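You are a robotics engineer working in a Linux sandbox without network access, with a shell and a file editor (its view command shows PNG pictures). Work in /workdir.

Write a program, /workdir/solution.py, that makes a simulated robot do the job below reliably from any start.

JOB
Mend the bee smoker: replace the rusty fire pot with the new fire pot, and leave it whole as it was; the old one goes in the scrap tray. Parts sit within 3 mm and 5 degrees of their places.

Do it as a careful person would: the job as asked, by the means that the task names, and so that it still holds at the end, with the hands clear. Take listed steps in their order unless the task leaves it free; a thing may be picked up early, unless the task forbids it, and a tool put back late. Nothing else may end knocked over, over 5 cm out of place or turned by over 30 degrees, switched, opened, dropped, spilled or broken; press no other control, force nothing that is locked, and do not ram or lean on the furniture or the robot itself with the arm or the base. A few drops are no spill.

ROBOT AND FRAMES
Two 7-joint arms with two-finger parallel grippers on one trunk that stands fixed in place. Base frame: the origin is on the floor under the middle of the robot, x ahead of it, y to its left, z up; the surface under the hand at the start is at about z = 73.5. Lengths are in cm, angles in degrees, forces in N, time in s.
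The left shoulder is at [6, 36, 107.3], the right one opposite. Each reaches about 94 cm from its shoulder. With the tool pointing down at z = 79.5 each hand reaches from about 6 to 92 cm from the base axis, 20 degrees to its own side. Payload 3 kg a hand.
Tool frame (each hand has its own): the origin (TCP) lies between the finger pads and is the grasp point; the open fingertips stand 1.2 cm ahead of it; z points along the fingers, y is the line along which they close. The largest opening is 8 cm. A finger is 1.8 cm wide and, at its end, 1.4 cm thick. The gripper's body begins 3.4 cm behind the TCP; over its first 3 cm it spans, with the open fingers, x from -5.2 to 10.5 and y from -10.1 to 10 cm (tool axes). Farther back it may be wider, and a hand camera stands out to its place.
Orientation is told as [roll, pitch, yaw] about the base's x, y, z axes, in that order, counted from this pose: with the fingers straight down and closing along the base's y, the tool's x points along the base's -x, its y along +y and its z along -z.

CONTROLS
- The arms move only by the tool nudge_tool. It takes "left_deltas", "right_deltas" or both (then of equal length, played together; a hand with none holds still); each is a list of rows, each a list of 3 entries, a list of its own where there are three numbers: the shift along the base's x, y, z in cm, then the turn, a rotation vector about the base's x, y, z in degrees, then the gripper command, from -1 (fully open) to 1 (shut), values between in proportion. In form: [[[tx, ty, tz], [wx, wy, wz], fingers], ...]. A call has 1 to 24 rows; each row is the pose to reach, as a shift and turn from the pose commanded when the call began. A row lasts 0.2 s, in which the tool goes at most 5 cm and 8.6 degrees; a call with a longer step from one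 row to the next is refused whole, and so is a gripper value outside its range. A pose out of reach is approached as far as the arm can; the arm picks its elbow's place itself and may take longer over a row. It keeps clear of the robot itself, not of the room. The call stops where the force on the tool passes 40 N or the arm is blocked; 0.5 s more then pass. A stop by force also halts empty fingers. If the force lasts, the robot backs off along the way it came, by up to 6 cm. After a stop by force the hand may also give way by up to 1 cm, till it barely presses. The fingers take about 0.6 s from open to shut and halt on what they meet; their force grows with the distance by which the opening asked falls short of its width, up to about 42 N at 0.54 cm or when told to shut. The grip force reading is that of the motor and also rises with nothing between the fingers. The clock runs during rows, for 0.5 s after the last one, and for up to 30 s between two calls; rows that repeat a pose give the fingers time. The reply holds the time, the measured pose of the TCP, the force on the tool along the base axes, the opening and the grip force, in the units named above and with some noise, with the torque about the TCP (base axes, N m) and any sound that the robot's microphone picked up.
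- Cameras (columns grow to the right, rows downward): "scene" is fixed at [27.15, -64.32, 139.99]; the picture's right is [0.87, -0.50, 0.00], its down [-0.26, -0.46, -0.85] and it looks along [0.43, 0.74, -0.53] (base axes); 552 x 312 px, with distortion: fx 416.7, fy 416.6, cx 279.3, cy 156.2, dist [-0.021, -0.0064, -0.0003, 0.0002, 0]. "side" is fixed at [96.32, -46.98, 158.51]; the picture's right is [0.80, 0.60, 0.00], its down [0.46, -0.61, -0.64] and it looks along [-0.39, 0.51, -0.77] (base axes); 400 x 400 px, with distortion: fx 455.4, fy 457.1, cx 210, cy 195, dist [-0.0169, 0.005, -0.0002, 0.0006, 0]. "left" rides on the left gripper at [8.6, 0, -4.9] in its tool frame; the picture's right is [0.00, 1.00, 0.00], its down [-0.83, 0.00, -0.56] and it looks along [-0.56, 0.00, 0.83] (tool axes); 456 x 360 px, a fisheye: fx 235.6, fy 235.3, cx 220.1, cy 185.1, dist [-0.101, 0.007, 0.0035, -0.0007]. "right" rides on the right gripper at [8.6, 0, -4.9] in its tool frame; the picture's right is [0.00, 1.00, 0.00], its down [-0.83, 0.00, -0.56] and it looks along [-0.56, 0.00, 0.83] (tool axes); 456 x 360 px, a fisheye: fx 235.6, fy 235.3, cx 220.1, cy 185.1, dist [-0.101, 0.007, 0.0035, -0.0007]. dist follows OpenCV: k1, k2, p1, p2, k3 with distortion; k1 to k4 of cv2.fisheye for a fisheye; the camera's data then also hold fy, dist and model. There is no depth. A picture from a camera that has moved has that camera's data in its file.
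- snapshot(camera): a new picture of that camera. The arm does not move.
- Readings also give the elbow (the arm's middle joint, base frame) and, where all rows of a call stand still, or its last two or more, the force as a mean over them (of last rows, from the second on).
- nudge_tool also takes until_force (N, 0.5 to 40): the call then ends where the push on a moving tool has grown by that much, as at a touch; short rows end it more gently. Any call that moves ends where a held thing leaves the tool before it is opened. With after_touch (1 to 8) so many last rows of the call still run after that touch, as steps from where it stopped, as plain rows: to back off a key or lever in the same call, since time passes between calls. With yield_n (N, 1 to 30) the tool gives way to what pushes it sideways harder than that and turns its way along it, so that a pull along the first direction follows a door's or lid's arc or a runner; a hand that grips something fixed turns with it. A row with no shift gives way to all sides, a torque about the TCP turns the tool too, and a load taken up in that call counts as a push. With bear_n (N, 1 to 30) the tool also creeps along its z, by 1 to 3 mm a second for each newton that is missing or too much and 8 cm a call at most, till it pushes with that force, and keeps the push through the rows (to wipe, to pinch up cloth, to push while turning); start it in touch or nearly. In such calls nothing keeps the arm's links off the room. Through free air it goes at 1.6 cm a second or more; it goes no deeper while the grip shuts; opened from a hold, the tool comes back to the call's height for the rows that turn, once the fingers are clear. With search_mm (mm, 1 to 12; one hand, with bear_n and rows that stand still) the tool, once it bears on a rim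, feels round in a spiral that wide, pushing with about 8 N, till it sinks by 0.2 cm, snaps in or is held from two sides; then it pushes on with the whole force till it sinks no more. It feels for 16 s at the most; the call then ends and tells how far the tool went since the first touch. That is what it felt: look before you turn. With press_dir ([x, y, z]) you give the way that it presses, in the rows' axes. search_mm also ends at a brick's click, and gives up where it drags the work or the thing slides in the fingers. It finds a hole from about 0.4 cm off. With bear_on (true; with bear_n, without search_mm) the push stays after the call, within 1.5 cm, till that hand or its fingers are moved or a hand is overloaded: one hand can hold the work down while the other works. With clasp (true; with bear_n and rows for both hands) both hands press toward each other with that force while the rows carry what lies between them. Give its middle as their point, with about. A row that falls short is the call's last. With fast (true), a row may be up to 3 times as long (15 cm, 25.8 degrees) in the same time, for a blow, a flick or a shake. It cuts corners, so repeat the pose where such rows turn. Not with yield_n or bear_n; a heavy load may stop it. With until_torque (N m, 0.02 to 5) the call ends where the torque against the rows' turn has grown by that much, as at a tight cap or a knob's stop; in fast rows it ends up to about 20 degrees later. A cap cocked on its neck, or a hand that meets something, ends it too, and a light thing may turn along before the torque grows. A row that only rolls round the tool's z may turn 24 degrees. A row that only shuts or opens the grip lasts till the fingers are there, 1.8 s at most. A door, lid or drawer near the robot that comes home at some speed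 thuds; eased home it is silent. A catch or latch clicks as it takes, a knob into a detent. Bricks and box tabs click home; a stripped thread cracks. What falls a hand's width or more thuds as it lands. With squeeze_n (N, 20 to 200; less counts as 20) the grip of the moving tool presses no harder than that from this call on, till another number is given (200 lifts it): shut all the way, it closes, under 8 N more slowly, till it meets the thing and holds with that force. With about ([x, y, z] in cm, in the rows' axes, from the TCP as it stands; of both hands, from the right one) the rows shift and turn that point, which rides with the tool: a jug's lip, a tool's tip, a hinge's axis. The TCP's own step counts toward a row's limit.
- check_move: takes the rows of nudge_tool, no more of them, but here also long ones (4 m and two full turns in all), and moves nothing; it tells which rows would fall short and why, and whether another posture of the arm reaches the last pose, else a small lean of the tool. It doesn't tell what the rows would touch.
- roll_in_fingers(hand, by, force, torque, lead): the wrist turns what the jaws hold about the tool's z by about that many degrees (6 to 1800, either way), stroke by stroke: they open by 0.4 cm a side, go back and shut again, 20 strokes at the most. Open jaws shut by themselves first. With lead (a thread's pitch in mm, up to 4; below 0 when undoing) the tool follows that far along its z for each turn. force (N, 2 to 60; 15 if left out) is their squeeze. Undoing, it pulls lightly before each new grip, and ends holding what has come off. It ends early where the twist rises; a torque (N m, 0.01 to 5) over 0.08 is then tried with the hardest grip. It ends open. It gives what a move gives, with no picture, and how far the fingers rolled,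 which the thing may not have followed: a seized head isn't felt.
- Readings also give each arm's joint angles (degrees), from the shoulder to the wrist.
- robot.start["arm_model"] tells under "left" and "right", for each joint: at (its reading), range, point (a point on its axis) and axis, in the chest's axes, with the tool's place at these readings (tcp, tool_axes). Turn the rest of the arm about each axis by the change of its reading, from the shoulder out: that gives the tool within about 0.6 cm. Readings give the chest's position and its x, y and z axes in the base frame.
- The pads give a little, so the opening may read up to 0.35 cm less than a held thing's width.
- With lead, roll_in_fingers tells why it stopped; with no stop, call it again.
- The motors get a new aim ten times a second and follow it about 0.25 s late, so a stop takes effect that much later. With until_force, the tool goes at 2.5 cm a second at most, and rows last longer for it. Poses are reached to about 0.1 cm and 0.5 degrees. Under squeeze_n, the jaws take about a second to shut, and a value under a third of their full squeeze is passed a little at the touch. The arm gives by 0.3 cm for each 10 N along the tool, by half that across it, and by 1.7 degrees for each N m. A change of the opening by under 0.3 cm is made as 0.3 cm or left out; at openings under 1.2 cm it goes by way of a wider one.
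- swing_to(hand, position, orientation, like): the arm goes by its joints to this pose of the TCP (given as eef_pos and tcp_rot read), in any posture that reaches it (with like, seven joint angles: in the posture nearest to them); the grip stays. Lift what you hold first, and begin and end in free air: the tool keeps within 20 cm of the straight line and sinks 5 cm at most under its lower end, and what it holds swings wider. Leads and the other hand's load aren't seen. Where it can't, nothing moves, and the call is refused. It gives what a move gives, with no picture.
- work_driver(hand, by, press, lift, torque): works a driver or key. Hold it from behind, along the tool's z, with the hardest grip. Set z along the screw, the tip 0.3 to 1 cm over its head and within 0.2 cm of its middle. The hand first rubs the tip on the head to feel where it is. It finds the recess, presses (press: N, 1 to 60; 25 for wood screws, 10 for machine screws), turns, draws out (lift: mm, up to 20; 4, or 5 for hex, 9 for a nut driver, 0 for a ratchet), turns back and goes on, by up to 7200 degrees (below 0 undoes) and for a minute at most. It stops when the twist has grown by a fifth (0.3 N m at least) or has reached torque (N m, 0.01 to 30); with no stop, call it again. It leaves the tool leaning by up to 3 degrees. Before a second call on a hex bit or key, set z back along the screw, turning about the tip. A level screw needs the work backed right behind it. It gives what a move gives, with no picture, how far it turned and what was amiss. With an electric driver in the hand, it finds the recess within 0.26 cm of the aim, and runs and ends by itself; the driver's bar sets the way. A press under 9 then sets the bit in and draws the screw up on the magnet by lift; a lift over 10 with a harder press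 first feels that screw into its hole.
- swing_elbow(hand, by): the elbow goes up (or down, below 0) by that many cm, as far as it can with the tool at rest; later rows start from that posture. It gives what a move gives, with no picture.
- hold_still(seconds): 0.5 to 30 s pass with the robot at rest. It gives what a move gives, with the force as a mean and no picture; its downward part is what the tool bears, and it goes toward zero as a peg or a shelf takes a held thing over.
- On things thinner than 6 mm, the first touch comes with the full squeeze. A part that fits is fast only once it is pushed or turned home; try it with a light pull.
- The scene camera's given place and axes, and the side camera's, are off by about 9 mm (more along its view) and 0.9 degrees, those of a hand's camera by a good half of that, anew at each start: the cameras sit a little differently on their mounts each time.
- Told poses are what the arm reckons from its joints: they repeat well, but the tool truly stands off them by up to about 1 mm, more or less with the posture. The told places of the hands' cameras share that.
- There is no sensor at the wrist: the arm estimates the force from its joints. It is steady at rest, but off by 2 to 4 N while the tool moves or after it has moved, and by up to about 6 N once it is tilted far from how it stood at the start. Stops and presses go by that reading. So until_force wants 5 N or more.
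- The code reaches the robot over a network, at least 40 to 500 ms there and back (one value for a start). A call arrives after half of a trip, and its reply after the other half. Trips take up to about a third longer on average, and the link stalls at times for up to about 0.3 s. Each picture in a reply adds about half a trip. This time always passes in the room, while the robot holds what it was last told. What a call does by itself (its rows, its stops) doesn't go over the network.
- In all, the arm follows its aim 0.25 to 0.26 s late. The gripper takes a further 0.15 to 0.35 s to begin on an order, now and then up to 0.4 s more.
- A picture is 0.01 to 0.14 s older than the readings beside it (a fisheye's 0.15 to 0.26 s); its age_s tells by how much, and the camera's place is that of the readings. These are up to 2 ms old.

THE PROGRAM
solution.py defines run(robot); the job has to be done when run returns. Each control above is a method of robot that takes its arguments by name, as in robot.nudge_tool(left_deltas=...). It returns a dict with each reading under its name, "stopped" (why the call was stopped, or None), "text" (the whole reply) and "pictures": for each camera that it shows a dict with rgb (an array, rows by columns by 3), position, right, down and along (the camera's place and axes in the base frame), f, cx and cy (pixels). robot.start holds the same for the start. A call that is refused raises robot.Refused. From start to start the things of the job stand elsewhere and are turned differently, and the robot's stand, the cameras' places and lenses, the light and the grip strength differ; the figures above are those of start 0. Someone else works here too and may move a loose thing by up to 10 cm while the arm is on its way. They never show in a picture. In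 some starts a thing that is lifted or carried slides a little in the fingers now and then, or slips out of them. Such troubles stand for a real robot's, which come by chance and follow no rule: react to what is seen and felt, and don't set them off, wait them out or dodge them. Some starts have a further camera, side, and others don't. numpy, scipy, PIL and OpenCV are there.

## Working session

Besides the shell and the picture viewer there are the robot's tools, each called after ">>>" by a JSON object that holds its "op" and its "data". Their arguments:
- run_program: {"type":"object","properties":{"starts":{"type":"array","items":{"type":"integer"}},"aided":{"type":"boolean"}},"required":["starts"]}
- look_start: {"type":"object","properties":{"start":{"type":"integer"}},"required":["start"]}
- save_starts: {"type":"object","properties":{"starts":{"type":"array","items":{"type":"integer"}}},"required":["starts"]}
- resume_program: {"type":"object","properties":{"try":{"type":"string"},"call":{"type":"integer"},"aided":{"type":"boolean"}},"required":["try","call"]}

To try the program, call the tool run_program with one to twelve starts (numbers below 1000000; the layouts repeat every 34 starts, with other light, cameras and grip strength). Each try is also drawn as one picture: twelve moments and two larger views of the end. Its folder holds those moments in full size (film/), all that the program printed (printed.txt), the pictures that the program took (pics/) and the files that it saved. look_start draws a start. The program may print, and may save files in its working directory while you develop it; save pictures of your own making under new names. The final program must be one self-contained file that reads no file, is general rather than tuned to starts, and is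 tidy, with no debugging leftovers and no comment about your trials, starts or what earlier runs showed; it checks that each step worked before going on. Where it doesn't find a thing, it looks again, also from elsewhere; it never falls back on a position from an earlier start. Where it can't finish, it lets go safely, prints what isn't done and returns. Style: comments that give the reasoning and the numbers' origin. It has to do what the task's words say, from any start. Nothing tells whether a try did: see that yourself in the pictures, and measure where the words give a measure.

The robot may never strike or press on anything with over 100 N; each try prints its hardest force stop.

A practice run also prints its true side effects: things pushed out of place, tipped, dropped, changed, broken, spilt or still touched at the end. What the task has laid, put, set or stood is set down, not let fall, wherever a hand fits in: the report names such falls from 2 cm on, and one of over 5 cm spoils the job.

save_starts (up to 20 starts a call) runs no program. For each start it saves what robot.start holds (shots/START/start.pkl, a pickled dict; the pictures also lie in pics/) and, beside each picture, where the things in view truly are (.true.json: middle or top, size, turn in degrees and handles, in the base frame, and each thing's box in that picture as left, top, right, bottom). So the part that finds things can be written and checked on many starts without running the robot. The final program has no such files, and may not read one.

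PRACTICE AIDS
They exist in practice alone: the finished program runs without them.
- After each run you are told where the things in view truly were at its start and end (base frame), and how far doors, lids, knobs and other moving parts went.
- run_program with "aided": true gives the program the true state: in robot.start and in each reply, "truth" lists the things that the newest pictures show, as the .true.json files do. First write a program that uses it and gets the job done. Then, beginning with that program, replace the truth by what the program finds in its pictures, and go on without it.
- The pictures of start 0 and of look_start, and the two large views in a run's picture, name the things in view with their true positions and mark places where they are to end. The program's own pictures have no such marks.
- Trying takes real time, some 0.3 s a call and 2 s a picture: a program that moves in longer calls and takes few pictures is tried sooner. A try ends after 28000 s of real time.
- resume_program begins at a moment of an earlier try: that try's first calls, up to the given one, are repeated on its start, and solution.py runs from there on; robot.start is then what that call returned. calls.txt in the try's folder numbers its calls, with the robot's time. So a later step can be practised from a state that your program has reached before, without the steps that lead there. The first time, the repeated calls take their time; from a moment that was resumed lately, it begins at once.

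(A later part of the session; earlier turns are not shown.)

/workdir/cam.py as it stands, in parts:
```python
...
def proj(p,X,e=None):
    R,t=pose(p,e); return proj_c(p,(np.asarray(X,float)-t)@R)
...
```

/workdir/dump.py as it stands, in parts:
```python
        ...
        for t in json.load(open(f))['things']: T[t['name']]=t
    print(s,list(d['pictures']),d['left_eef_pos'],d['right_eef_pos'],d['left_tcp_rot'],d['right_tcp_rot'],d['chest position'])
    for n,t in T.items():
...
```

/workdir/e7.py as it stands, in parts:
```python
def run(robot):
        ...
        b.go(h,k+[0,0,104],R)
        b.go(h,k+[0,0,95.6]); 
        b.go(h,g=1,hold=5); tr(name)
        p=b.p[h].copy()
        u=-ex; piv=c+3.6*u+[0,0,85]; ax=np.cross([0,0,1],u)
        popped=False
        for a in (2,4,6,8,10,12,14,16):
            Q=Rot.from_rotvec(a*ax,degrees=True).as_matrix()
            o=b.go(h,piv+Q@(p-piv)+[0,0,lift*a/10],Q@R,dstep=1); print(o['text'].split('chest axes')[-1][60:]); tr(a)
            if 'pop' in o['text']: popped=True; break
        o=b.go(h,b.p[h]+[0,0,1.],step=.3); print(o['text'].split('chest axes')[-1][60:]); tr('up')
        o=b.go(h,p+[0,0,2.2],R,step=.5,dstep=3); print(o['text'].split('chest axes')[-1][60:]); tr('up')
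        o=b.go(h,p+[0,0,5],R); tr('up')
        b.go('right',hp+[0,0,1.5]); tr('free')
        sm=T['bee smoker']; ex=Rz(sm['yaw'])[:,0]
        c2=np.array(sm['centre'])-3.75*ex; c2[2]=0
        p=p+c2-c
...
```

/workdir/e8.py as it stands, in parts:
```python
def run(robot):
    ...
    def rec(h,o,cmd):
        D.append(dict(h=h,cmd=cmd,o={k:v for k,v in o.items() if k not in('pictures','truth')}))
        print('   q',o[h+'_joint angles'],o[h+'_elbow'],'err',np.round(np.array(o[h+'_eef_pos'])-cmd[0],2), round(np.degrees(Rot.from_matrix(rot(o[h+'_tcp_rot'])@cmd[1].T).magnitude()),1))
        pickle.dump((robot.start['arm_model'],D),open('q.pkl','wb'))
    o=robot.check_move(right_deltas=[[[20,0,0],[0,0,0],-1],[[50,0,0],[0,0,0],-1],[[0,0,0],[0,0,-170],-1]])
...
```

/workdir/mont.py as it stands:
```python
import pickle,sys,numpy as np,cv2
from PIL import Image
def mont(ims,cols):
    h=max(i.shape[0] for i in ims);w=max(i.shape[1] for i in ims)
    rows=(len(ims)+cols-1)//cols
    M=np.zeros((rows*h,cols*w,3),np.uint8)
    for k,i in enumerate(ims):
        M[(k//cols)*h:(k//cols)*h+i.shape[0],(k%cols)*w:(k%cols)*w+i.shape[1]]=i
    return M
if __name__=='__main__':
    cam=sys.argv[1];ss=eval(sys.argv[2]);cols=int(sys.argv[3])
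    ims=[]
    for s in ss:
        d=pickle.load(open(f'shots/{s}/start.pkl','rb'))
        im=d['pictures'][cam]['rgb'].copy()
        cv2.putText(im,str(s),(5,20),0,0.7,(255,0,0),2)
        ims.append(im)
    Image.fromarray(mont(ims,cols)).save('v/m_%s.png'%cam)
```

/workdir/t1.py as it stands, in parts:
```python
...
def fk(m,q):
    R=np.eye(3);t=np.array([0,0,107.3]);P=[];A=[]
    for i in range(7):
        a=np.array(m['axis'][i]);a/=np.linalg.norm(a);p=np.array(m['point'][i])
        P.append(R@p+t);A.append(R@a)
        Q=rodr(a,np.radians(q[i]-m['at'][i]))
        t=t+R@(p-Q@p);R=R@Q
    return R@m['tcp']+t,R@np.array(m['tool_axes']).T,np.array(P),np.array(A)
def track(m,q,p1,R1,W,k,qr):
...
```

```bash
cd /workdir && cat > src/00_head.py <<'E'
"""Mends the bee smoker: nozzle off, rusty fire pot into the scrap tray, new fire pot in, nozzle on.

Lengths are in cm and angles in degrees. A pose is a 4 x 4 matrix in the base frame; most helpers also take
stacks of poses, so that hundreds of grasps or paths can be weighed at once.
"""
import cv2
import numpy as np
from scipy import ndimage
from scipy.spatial import cKDTree
from scipy.spatial.transform import Rotation

BENCH = 73.5                                  # height of the bench top, from the task
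UP = np.array([0.0, 0.0, 1.0])


class Trouble(Exception):
    """A step could not be done or did not work out."""


# ---------------------------------------------------------------- poses

def shift(v):
    v = np.asarray(v, float)
    pose = np.tile(np.eye(4), v.shape[:-1] + (1, 1))
    pose[..., :3, 3] = v
    return pose


def turn(rotvec):
    rotvec = np.asarray(rotvec, float)
    pose = np.tile(np.eye(4), rotvec.shape[:-1] + (1, 1))
    pose[..., :3, :3] = Rotation.from_rotvec(rotvec.reshape(-1, 3), degrees=True).as_matrix().reshape(
        rotvec.shape[:-1] + (3, 3))
    return pose


def spin(angle, axis=2):
    """A turn about a coordinate axis, z unless told otherwise."""
    return turn(np.asarray(angle, float)[..., None] * np.eye(3)[axis])


def lift(height):
    return shift(np.asarray(height, float)[..., None] * UP)


def inverse(pose):
    return np.linalg.inv(pose)


def apply(pose, points):
    return points @ np.swapaxes(pose[..., :3, :3], -1, -2) + pose[..., None, :3, 3]


def place_of(pose):
    return pose[..., :3, 3]


def rotvec_between(a, b):
    """The turn, in base axes, that takes pose a to pose b."""
    m = b[..., :3, :3] @ np.swapaxes(a[..., :3, :3], -1, -2)
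    return Rotation.from_matrix(m.reshape(-1, 3, 3)).as_rotvec(degrees=True).reshape(m.shape[:-1])


def norm(v):
    return np.linalg.norm(v, axis=-1)


def unit(v):
    return v / np.maximum(norm(v), 1e-9)[..., None]


def bearing(v):
    return np.degrees(np.arctan2(v[..., 1], v[..., 0]))


def wrap(angle):
    return (angle + 180) % 360 - 180


def tilt_of(pose):
    return np.degrees(np.arccos(np.clip(pose[..., 2, 2], -1, 1)))


def gap_between(a, b):
    """Distance and angle between two poses."""
    return norm(place_of(b) - place_of(a)), norm(rotvec_between(a, b))


def blend(a, b, steps):
    """The straight way from pose a to pose b, without a itself; the steps run along the first axis."""
    a, b = np.broadcast_arrays(a, b)
    s = (np.arange(1, steps + 1) / steps).reshape((-1,) + (1,) * (a.ndim - 1))
    poses = turn(s * rotvec_between(a, b)) @ a
    poses[..., :3, 3] = place_of(a) + s * (place_of(b) - place_of(a))
    return poses


def combinations(*choices):
    """Every combination of the choices, as one flat array for each."""
    return [g.ravel() for g in np.meshgrid(*[np.asarray(c, float) for c in choices], indexing="ij")]


E
cat > src/20_kin.py <<'E'
# ---------------------------------------------------------------- the arms' geometry

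TOOL_DOWN = np.diag([-1.0, 1.0, -1.0, 1.0])   # the tool at roll = pitch = yaw = 0, from the task


def hand_balls(opening):
    """Balls (x, y, z, radius) that cover a hand in its tool frame; sizes from the task and from its pictures."""
    balls = [(0, s * (opening / 2 + y), z, r) for s in (-1, 1)
             for y, z, r in ((0.7, 0.3, 0.9), (0.8, -0.9, 1.0), (1.4, -2.2, 1.3))]           # fingers
    balls += [(x, y, -4.6, 1.3) for x in (-1, 1) for y in np.linspace(-9, 9, 13)]            # face of the body
    balls += [(0, y, z, 3.2) for y in np.linspace(-7.4, 7.4, 7) for z in (-6.8, -8.6)]       # body
    balls += [(-4.1, y, z, 1.5) for y in (-0.9, 0.9) for z in (-7.2, -9.0)]                  # box on its back
    balls += [(9.1, 0, -5.9, 2.2), (6.6, 0, -7.8, 1.2), (4.6, 0, -9.2, 1.2)]                 # camera and stick
    balls += [(0, 0, z, 4.9) for z in (-12.5, -16, -20, -24.5)]                              # flange, last joint
    balls += [(-5.5, 0, -13, 3.4)]                                                           # its handle
    return np.array(balls, float)


class Chain:
    """Kinematics of one arm, from the model that the robot gives."""

    def __init__(self, start, side):
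        model = start["arm_model"][side]
        chest = shift(start["chest position"])
        chest[:3, :3] = np.array(start["chest axes"]).T
        self.zero = np.array(model["at"], float)
        self.axes = unit(np.array(model["axis"]) @ chest[:3, :3].T)
        self.points = apply(chest, np.array(model["point"], float))
        self.low, self.high = np.array(model["range"], float).T
        tool = shift(model["tcp"])
        tool[:3, :3] = Rotation.from_matrix(np.array(model["tool_axes"]).T).as_matrix()
        self.tool = chest @ tool
        self.shoulder = self.points[0]
        self.inward = -np.sign(self.shoulder[1])            # the sense of a turn toward the other arm
        self.cross = np.cross(np.eye(3), self.axes[:, None, :])

    def forward(self, joints):
        """The tool's pose, and a point and the axis of each joint."""
        angle = np.radians(joints - self.zero)[..., None, None]
        rot, offset, points, axes = np.eye(3), np.zeros(joints.shape[:-1] + (3,)), [], []
        for i, k in enumerate(self.cross):
            points.append(rot @ self.points[i] + offset)
            rot = rot @ (np.eye(3) + np.sin(angle[..., i, :, :]) * k + (1 - np.cos(angle[..., i, :, :])) * (k @ k))
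            offset = points[-1] - rot @ self.points[i]
            axes.append(rot @ self.axes[i])
        pose = shift(offset)
        pose[..., :3, :3] = rot
        return pose @ self.tool, np.stack(points, -2), np.stack(axes, -2)

    def follow(self, joints, path):
        """Joint angles along a path, and how far the tool stays behind it (cm, with 3 degrees counted as 1 cm).

        The robot takes the least joint motion for each step, and so does this, hence both get the same elbow.
        """
        joints = np.broadcast_to(joints, path.shape[1:-2] + (7,))
        track, lag = [], []
        for goal in path:
            for _ in range(3):
                pose, points, axes = self.forward(joints)
                error = np.concatenate([(place_of(goal) - place_of(pose)) / 100,
                                        np.radians(rotvec_between(pose, goal))], -1)
                jac = np.concatenate([np.cross(axes, place_of(pose)[..., None, :] - points) / 100, axes], -1)
                step = jac @ np.linalg.solve(np.swapaxes(jac, -1, -2) @ jac + 1e-4 * np.eye(6), error[..., None])
                joints = np.clip(joints + np.clip(np.degrees(step[..., 0]), -25, 25), self.low, self.high)
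            track.append(joints)
            lag.append(100 * norm(error[..., :3]) + np.degrees(norm(error[..., 3:])) / 3)
        return np.array(track), np.array(lag)

    def slack(self, joints):
        """Degrees left to the nearest joint limit. The arm is at full stretch with its elbow at 27 degrees."""
        return np.minimum(np.minimum(joints - self.low, self.high - joints).min(-1), joints[..., 3] - 27)

    def balls(self, joints, opening):
        """Centres and radii of balls that cover the arm from the elbow on."""
        pose, points, axes = self.forward(joints)
        hand = hand_balls(opening)
        elbow, wrist, aside = points[..., 3, :], points[..., 5, :], axes[..., 5, :]
        back = axes[..., 4, :] * np.sign(self.axes[4] @ (self.points[3] - self.points[5]))
        # The forearm reaches the wrist by a yoke on one side, which stands 13 cm off its axis.
        links = [(wrist, 5.6), (wrist - 7.2 * aside, 6.2), (wrist + 8 * back - 6.5 * aside, 5.6),
                 (wrist + 15 * back - 3.5 * aside, 6.2), (wrist + 22 * back, 6.5), (wrist + 30 * back, 7.0),
                 (elbow + 4 * aside, 8.0), (elbow - 4 * aside, 8.0)]
        centres = np.concatenate([apply(pose, hand[:, :3]), np.stack([c for c, _ in links], -2)], -2)
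        return centres, np.concatenate([hand[:, 3], [r for _, r in links]])

    def to_polar(self, pose):
        """A tool pose as reach, bearing and height from the shoulder, then lean (two numbers) and roll.

        Ways that are straight in these numbers suit the joints. Roll is counted so that it stays in the last
        joint's range, whose middle lies 45 degrees inward; the hand turns the long way round where it must.
        """
        offset = place_of(pose) - self.shoulder
        angle = bearing(offset)
        rest = spin(-angle) @ pose @ TOOL_DOWN
        lean = unit(np.cross(UP, rest[..., :3, 2])) * tilt_of(rest)[..., None]
        roll = bearing((turn(-lean) @ rest)[..., :3, 0])
        roll = 45 * self.inward + wrap(roll - 45 * self.inward)
        return np.stack([norm(offset[..., :2]), angle, offset[..., 2], lean[..., 0], lean[..., 1], roll], -1)

    def from_polar(self, polar):
        reach, angle, height, lean_x, lean_y, roll = np.moveaxis(np.asarray(polar, float), -1, 0)
        return (shift(self.shoulder) @ spin(angle) @ shift(np.stack([reach, 0 * reach, height], -1))
                @ turn(np.stack([lean_x, lean_y, 0 * reach], -1)) @ spin(roll) @ TOOL_DOWN)


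E
cat > t2.py <<'E'
exec(open('src/00_head.py').read());exec(open('src/20_kin.py').read())
import pickle,cam
from PIL import Image
from mont import mont
M,D=pickle.load(open('runs/012_start0/q.pkl','rb'))
L=pickle.load(open('runs/012_start0/log.pkl','rb'))
st=pickle.load(open('shots/0/start.pkl','rb'))
ims=[]
print([(i,l[0],l[1]) for i,l in enumerate(L)])
import sys
for i in eval(sys.argv[1]):
    tag,c,p,_=L[i]; d=D[int(tag)]; h=d['h']; ch=Chain(st,h)
    q=np.array(d['o'][h+'_joint angles'])
    T=ch.forward(q)[0]; assert np.abs(ch.from_polar(ch.to_polar(T))-T).max()<1e-6
    C,r=ch.balls(q,8)
    s=2; im=cv2.resize(p['rgb'],None,fx=s,fy=s,interpolation=cv2.INTER_CUBIC); m=np.zeros(im.shape[:2],np.uint8)
    uv=cam.proj(p,C); z=(C-p['position'])@p['along']
    for (u,v),rr,zz in zip(uv,r,z):
        if zz>10 and abs(u)+abs(v)<2000: cv2.circle(m,(int(u*s+.5),int(v*s+.5)),int(rr/zz*p['f']*s),255,-1)
    cs,_=cv2.findContours(m,cv2.RETR_LIST,cv2.CHAIN_APPROX_NONE); cv2.drawContours(im,cs,-1,(255,0,0),1)
    ims.append(im[:600,:1000])
Image.fromarray(mont(ims,2)).save('v/a.png')
E
python t2.py "[1,4,7,10,13,16]"
```

```text
[(0, '0', 'scene'), (1, '0', 'side'), (2, '0', 'left'), (3, '2', 'scene'), (4, '2', 'side'), (5, '2', 'left'), (6, '3', 'scene'), (7, '3', 'side'), (8, '3', 'left'), (9, '7', 'scene'), (10, '7', 'side'), (11, '7', 'left'), (12, '8', 'scene'), (13, '8', 'side'), (14, '8', 'left'), (15, '18', 'scene'), (16, '18', 'side'), (17, '18', 'right'), (18, '20', 'scene'), (19, '20', 'side'), (20, '20', 'right'), (21, '21', 'scene'), (22, '21', 'side'), (23, '21', 'right'), (24, '25', 'scene'), (25, '25', 'side'), (26, '25', 'right'), (27, '26', 'scene'), (28, '26', 'side'), (29, '26', 'right')]
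```

View /workdir/v/a.png

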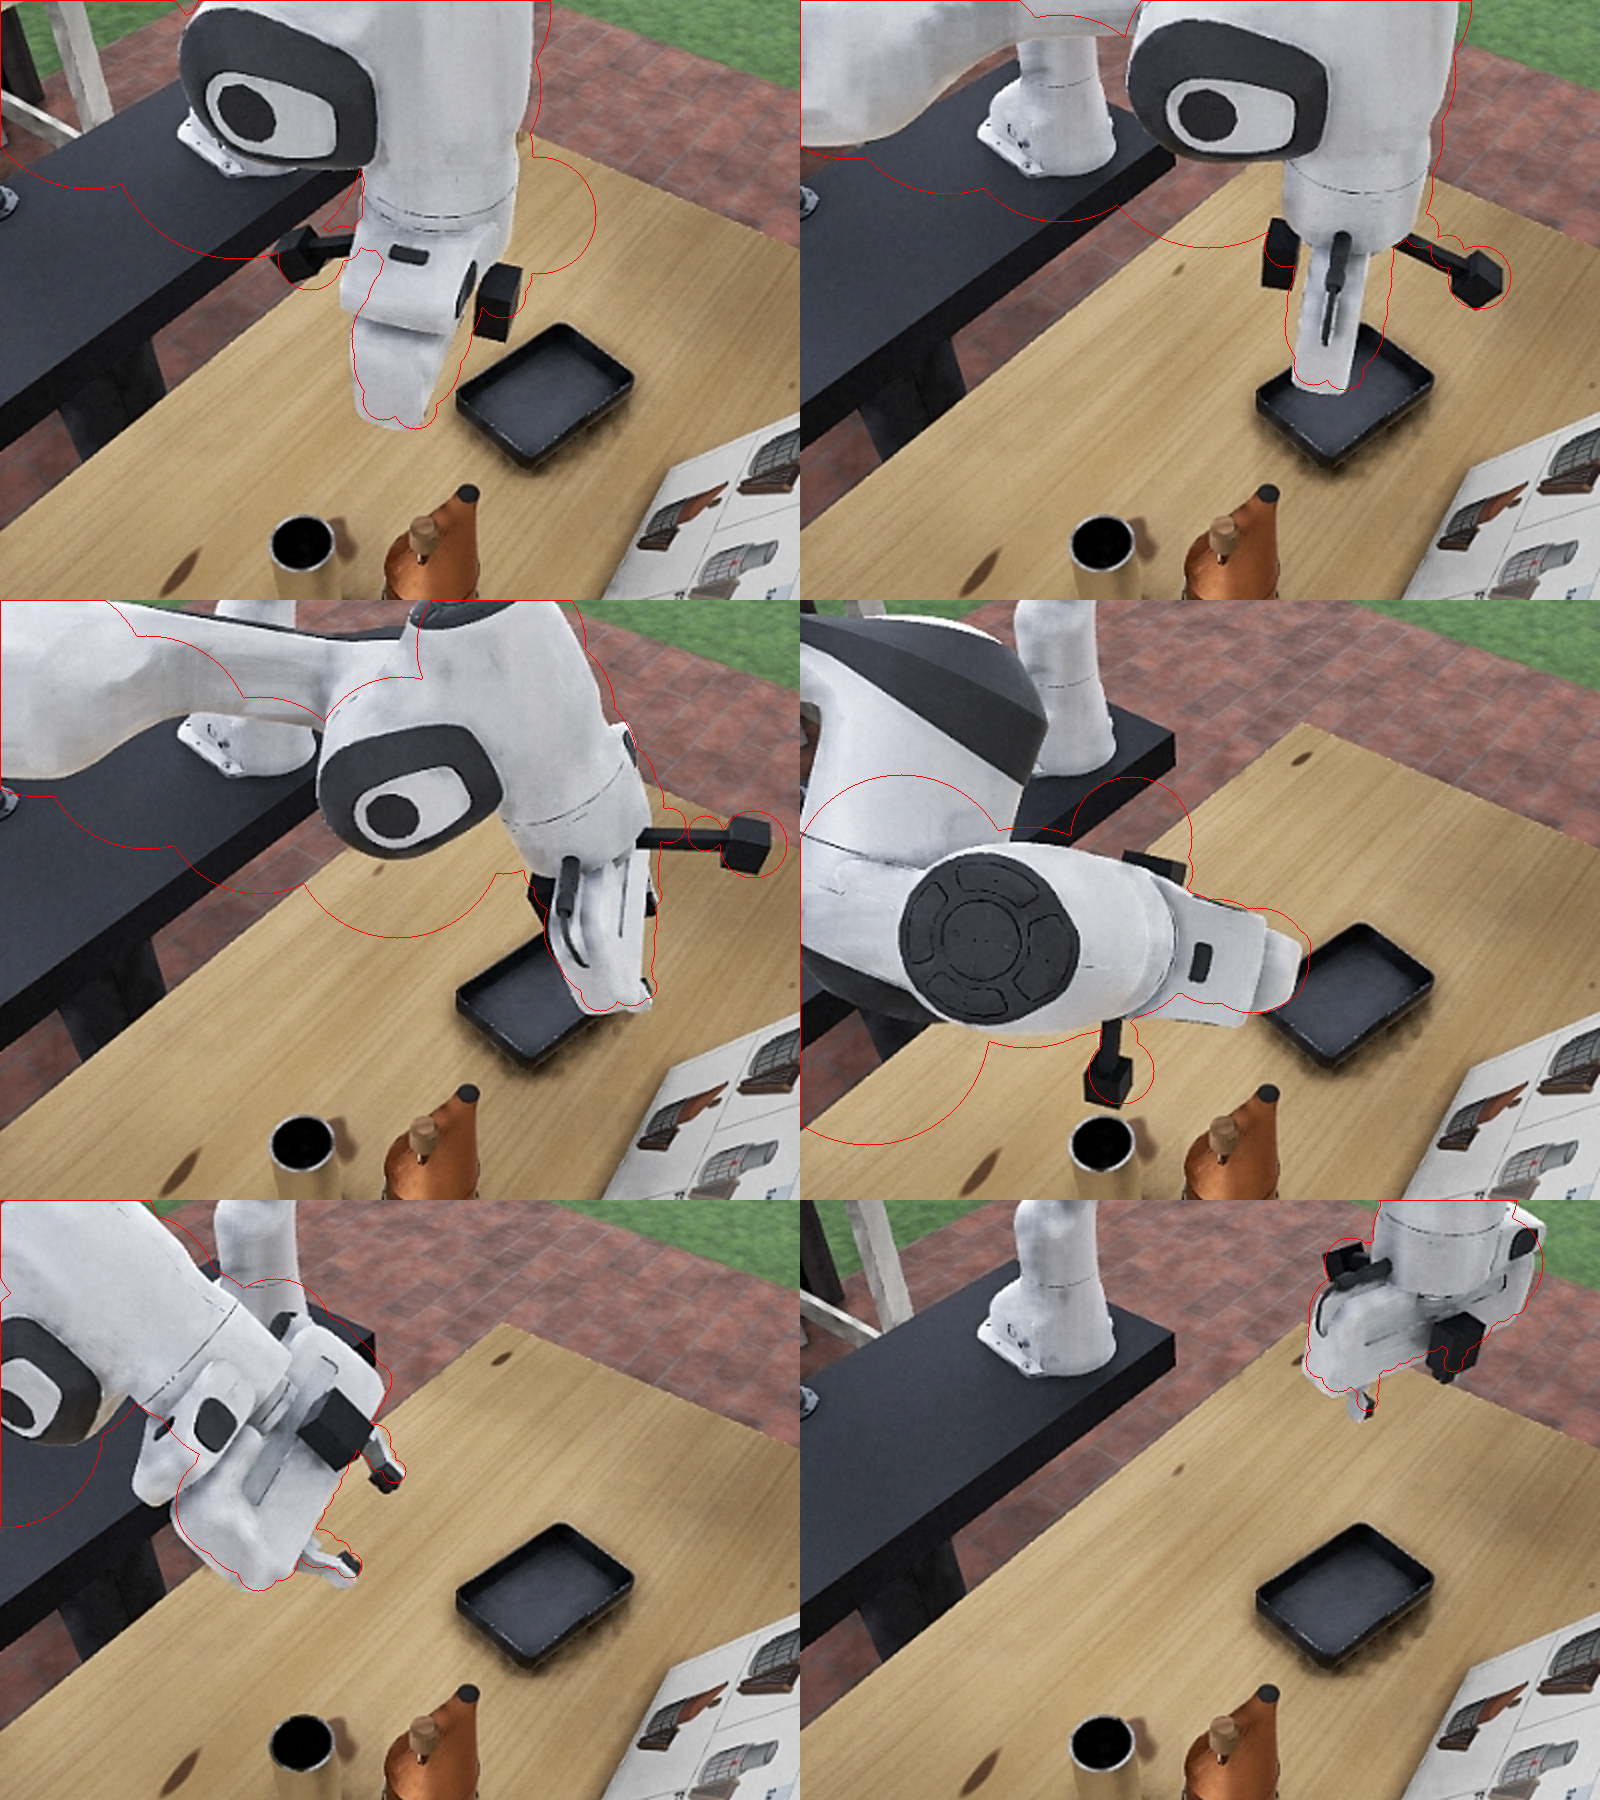

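```bash
cd /workdir && python - <<'E'
s=open('src/20_kin.py').read()
s=s.replace("def hand_balls(opening):","def hand_balls(opening, inward):")
s=s.replace("""    balls += [(-4.1, y, z, 1.5) for y in (-0.9, 0.9) for z in (-7.2, -9.0)]                  # box on its back
""","""    balls += [(-4.1, y, z, 1.4) for y in (-1, 1) for z in (-6.1, -8.2)]                      # box on its back
""")
s=s.replace("""    balls += [(-5.5, 0, -13, 3.4)]                                                           # its handle
""","""    balls += [(x, -6.3 * inward, -12.3, 2.8) for x in (-1.4, 1.4)]                           # its handle
    balls += [(0, 6.5 * inward, -11.3, 2.0)]                                                 # cable
""")
s=s.replace("hand = hand_balls(opening)","hand = hand_balls(opening, self.inward)")
s=s.replace("wrist - 7.2 * aside","wrist + 7.2 * aside").replace("back - 6.5 * aside","back + 6.5 * aside").replace("back - 3.5 * aside","back + 3.5 * aside")
s=s.replace("axes[..., 5, :]\n","axes[..., 5, :] * self.inward\n")
open('src/20_kin.py','w').write(s)
E
python t2.py "[7,13,18,21,22,25]" >/dev/null
```

```text
(no output)
```

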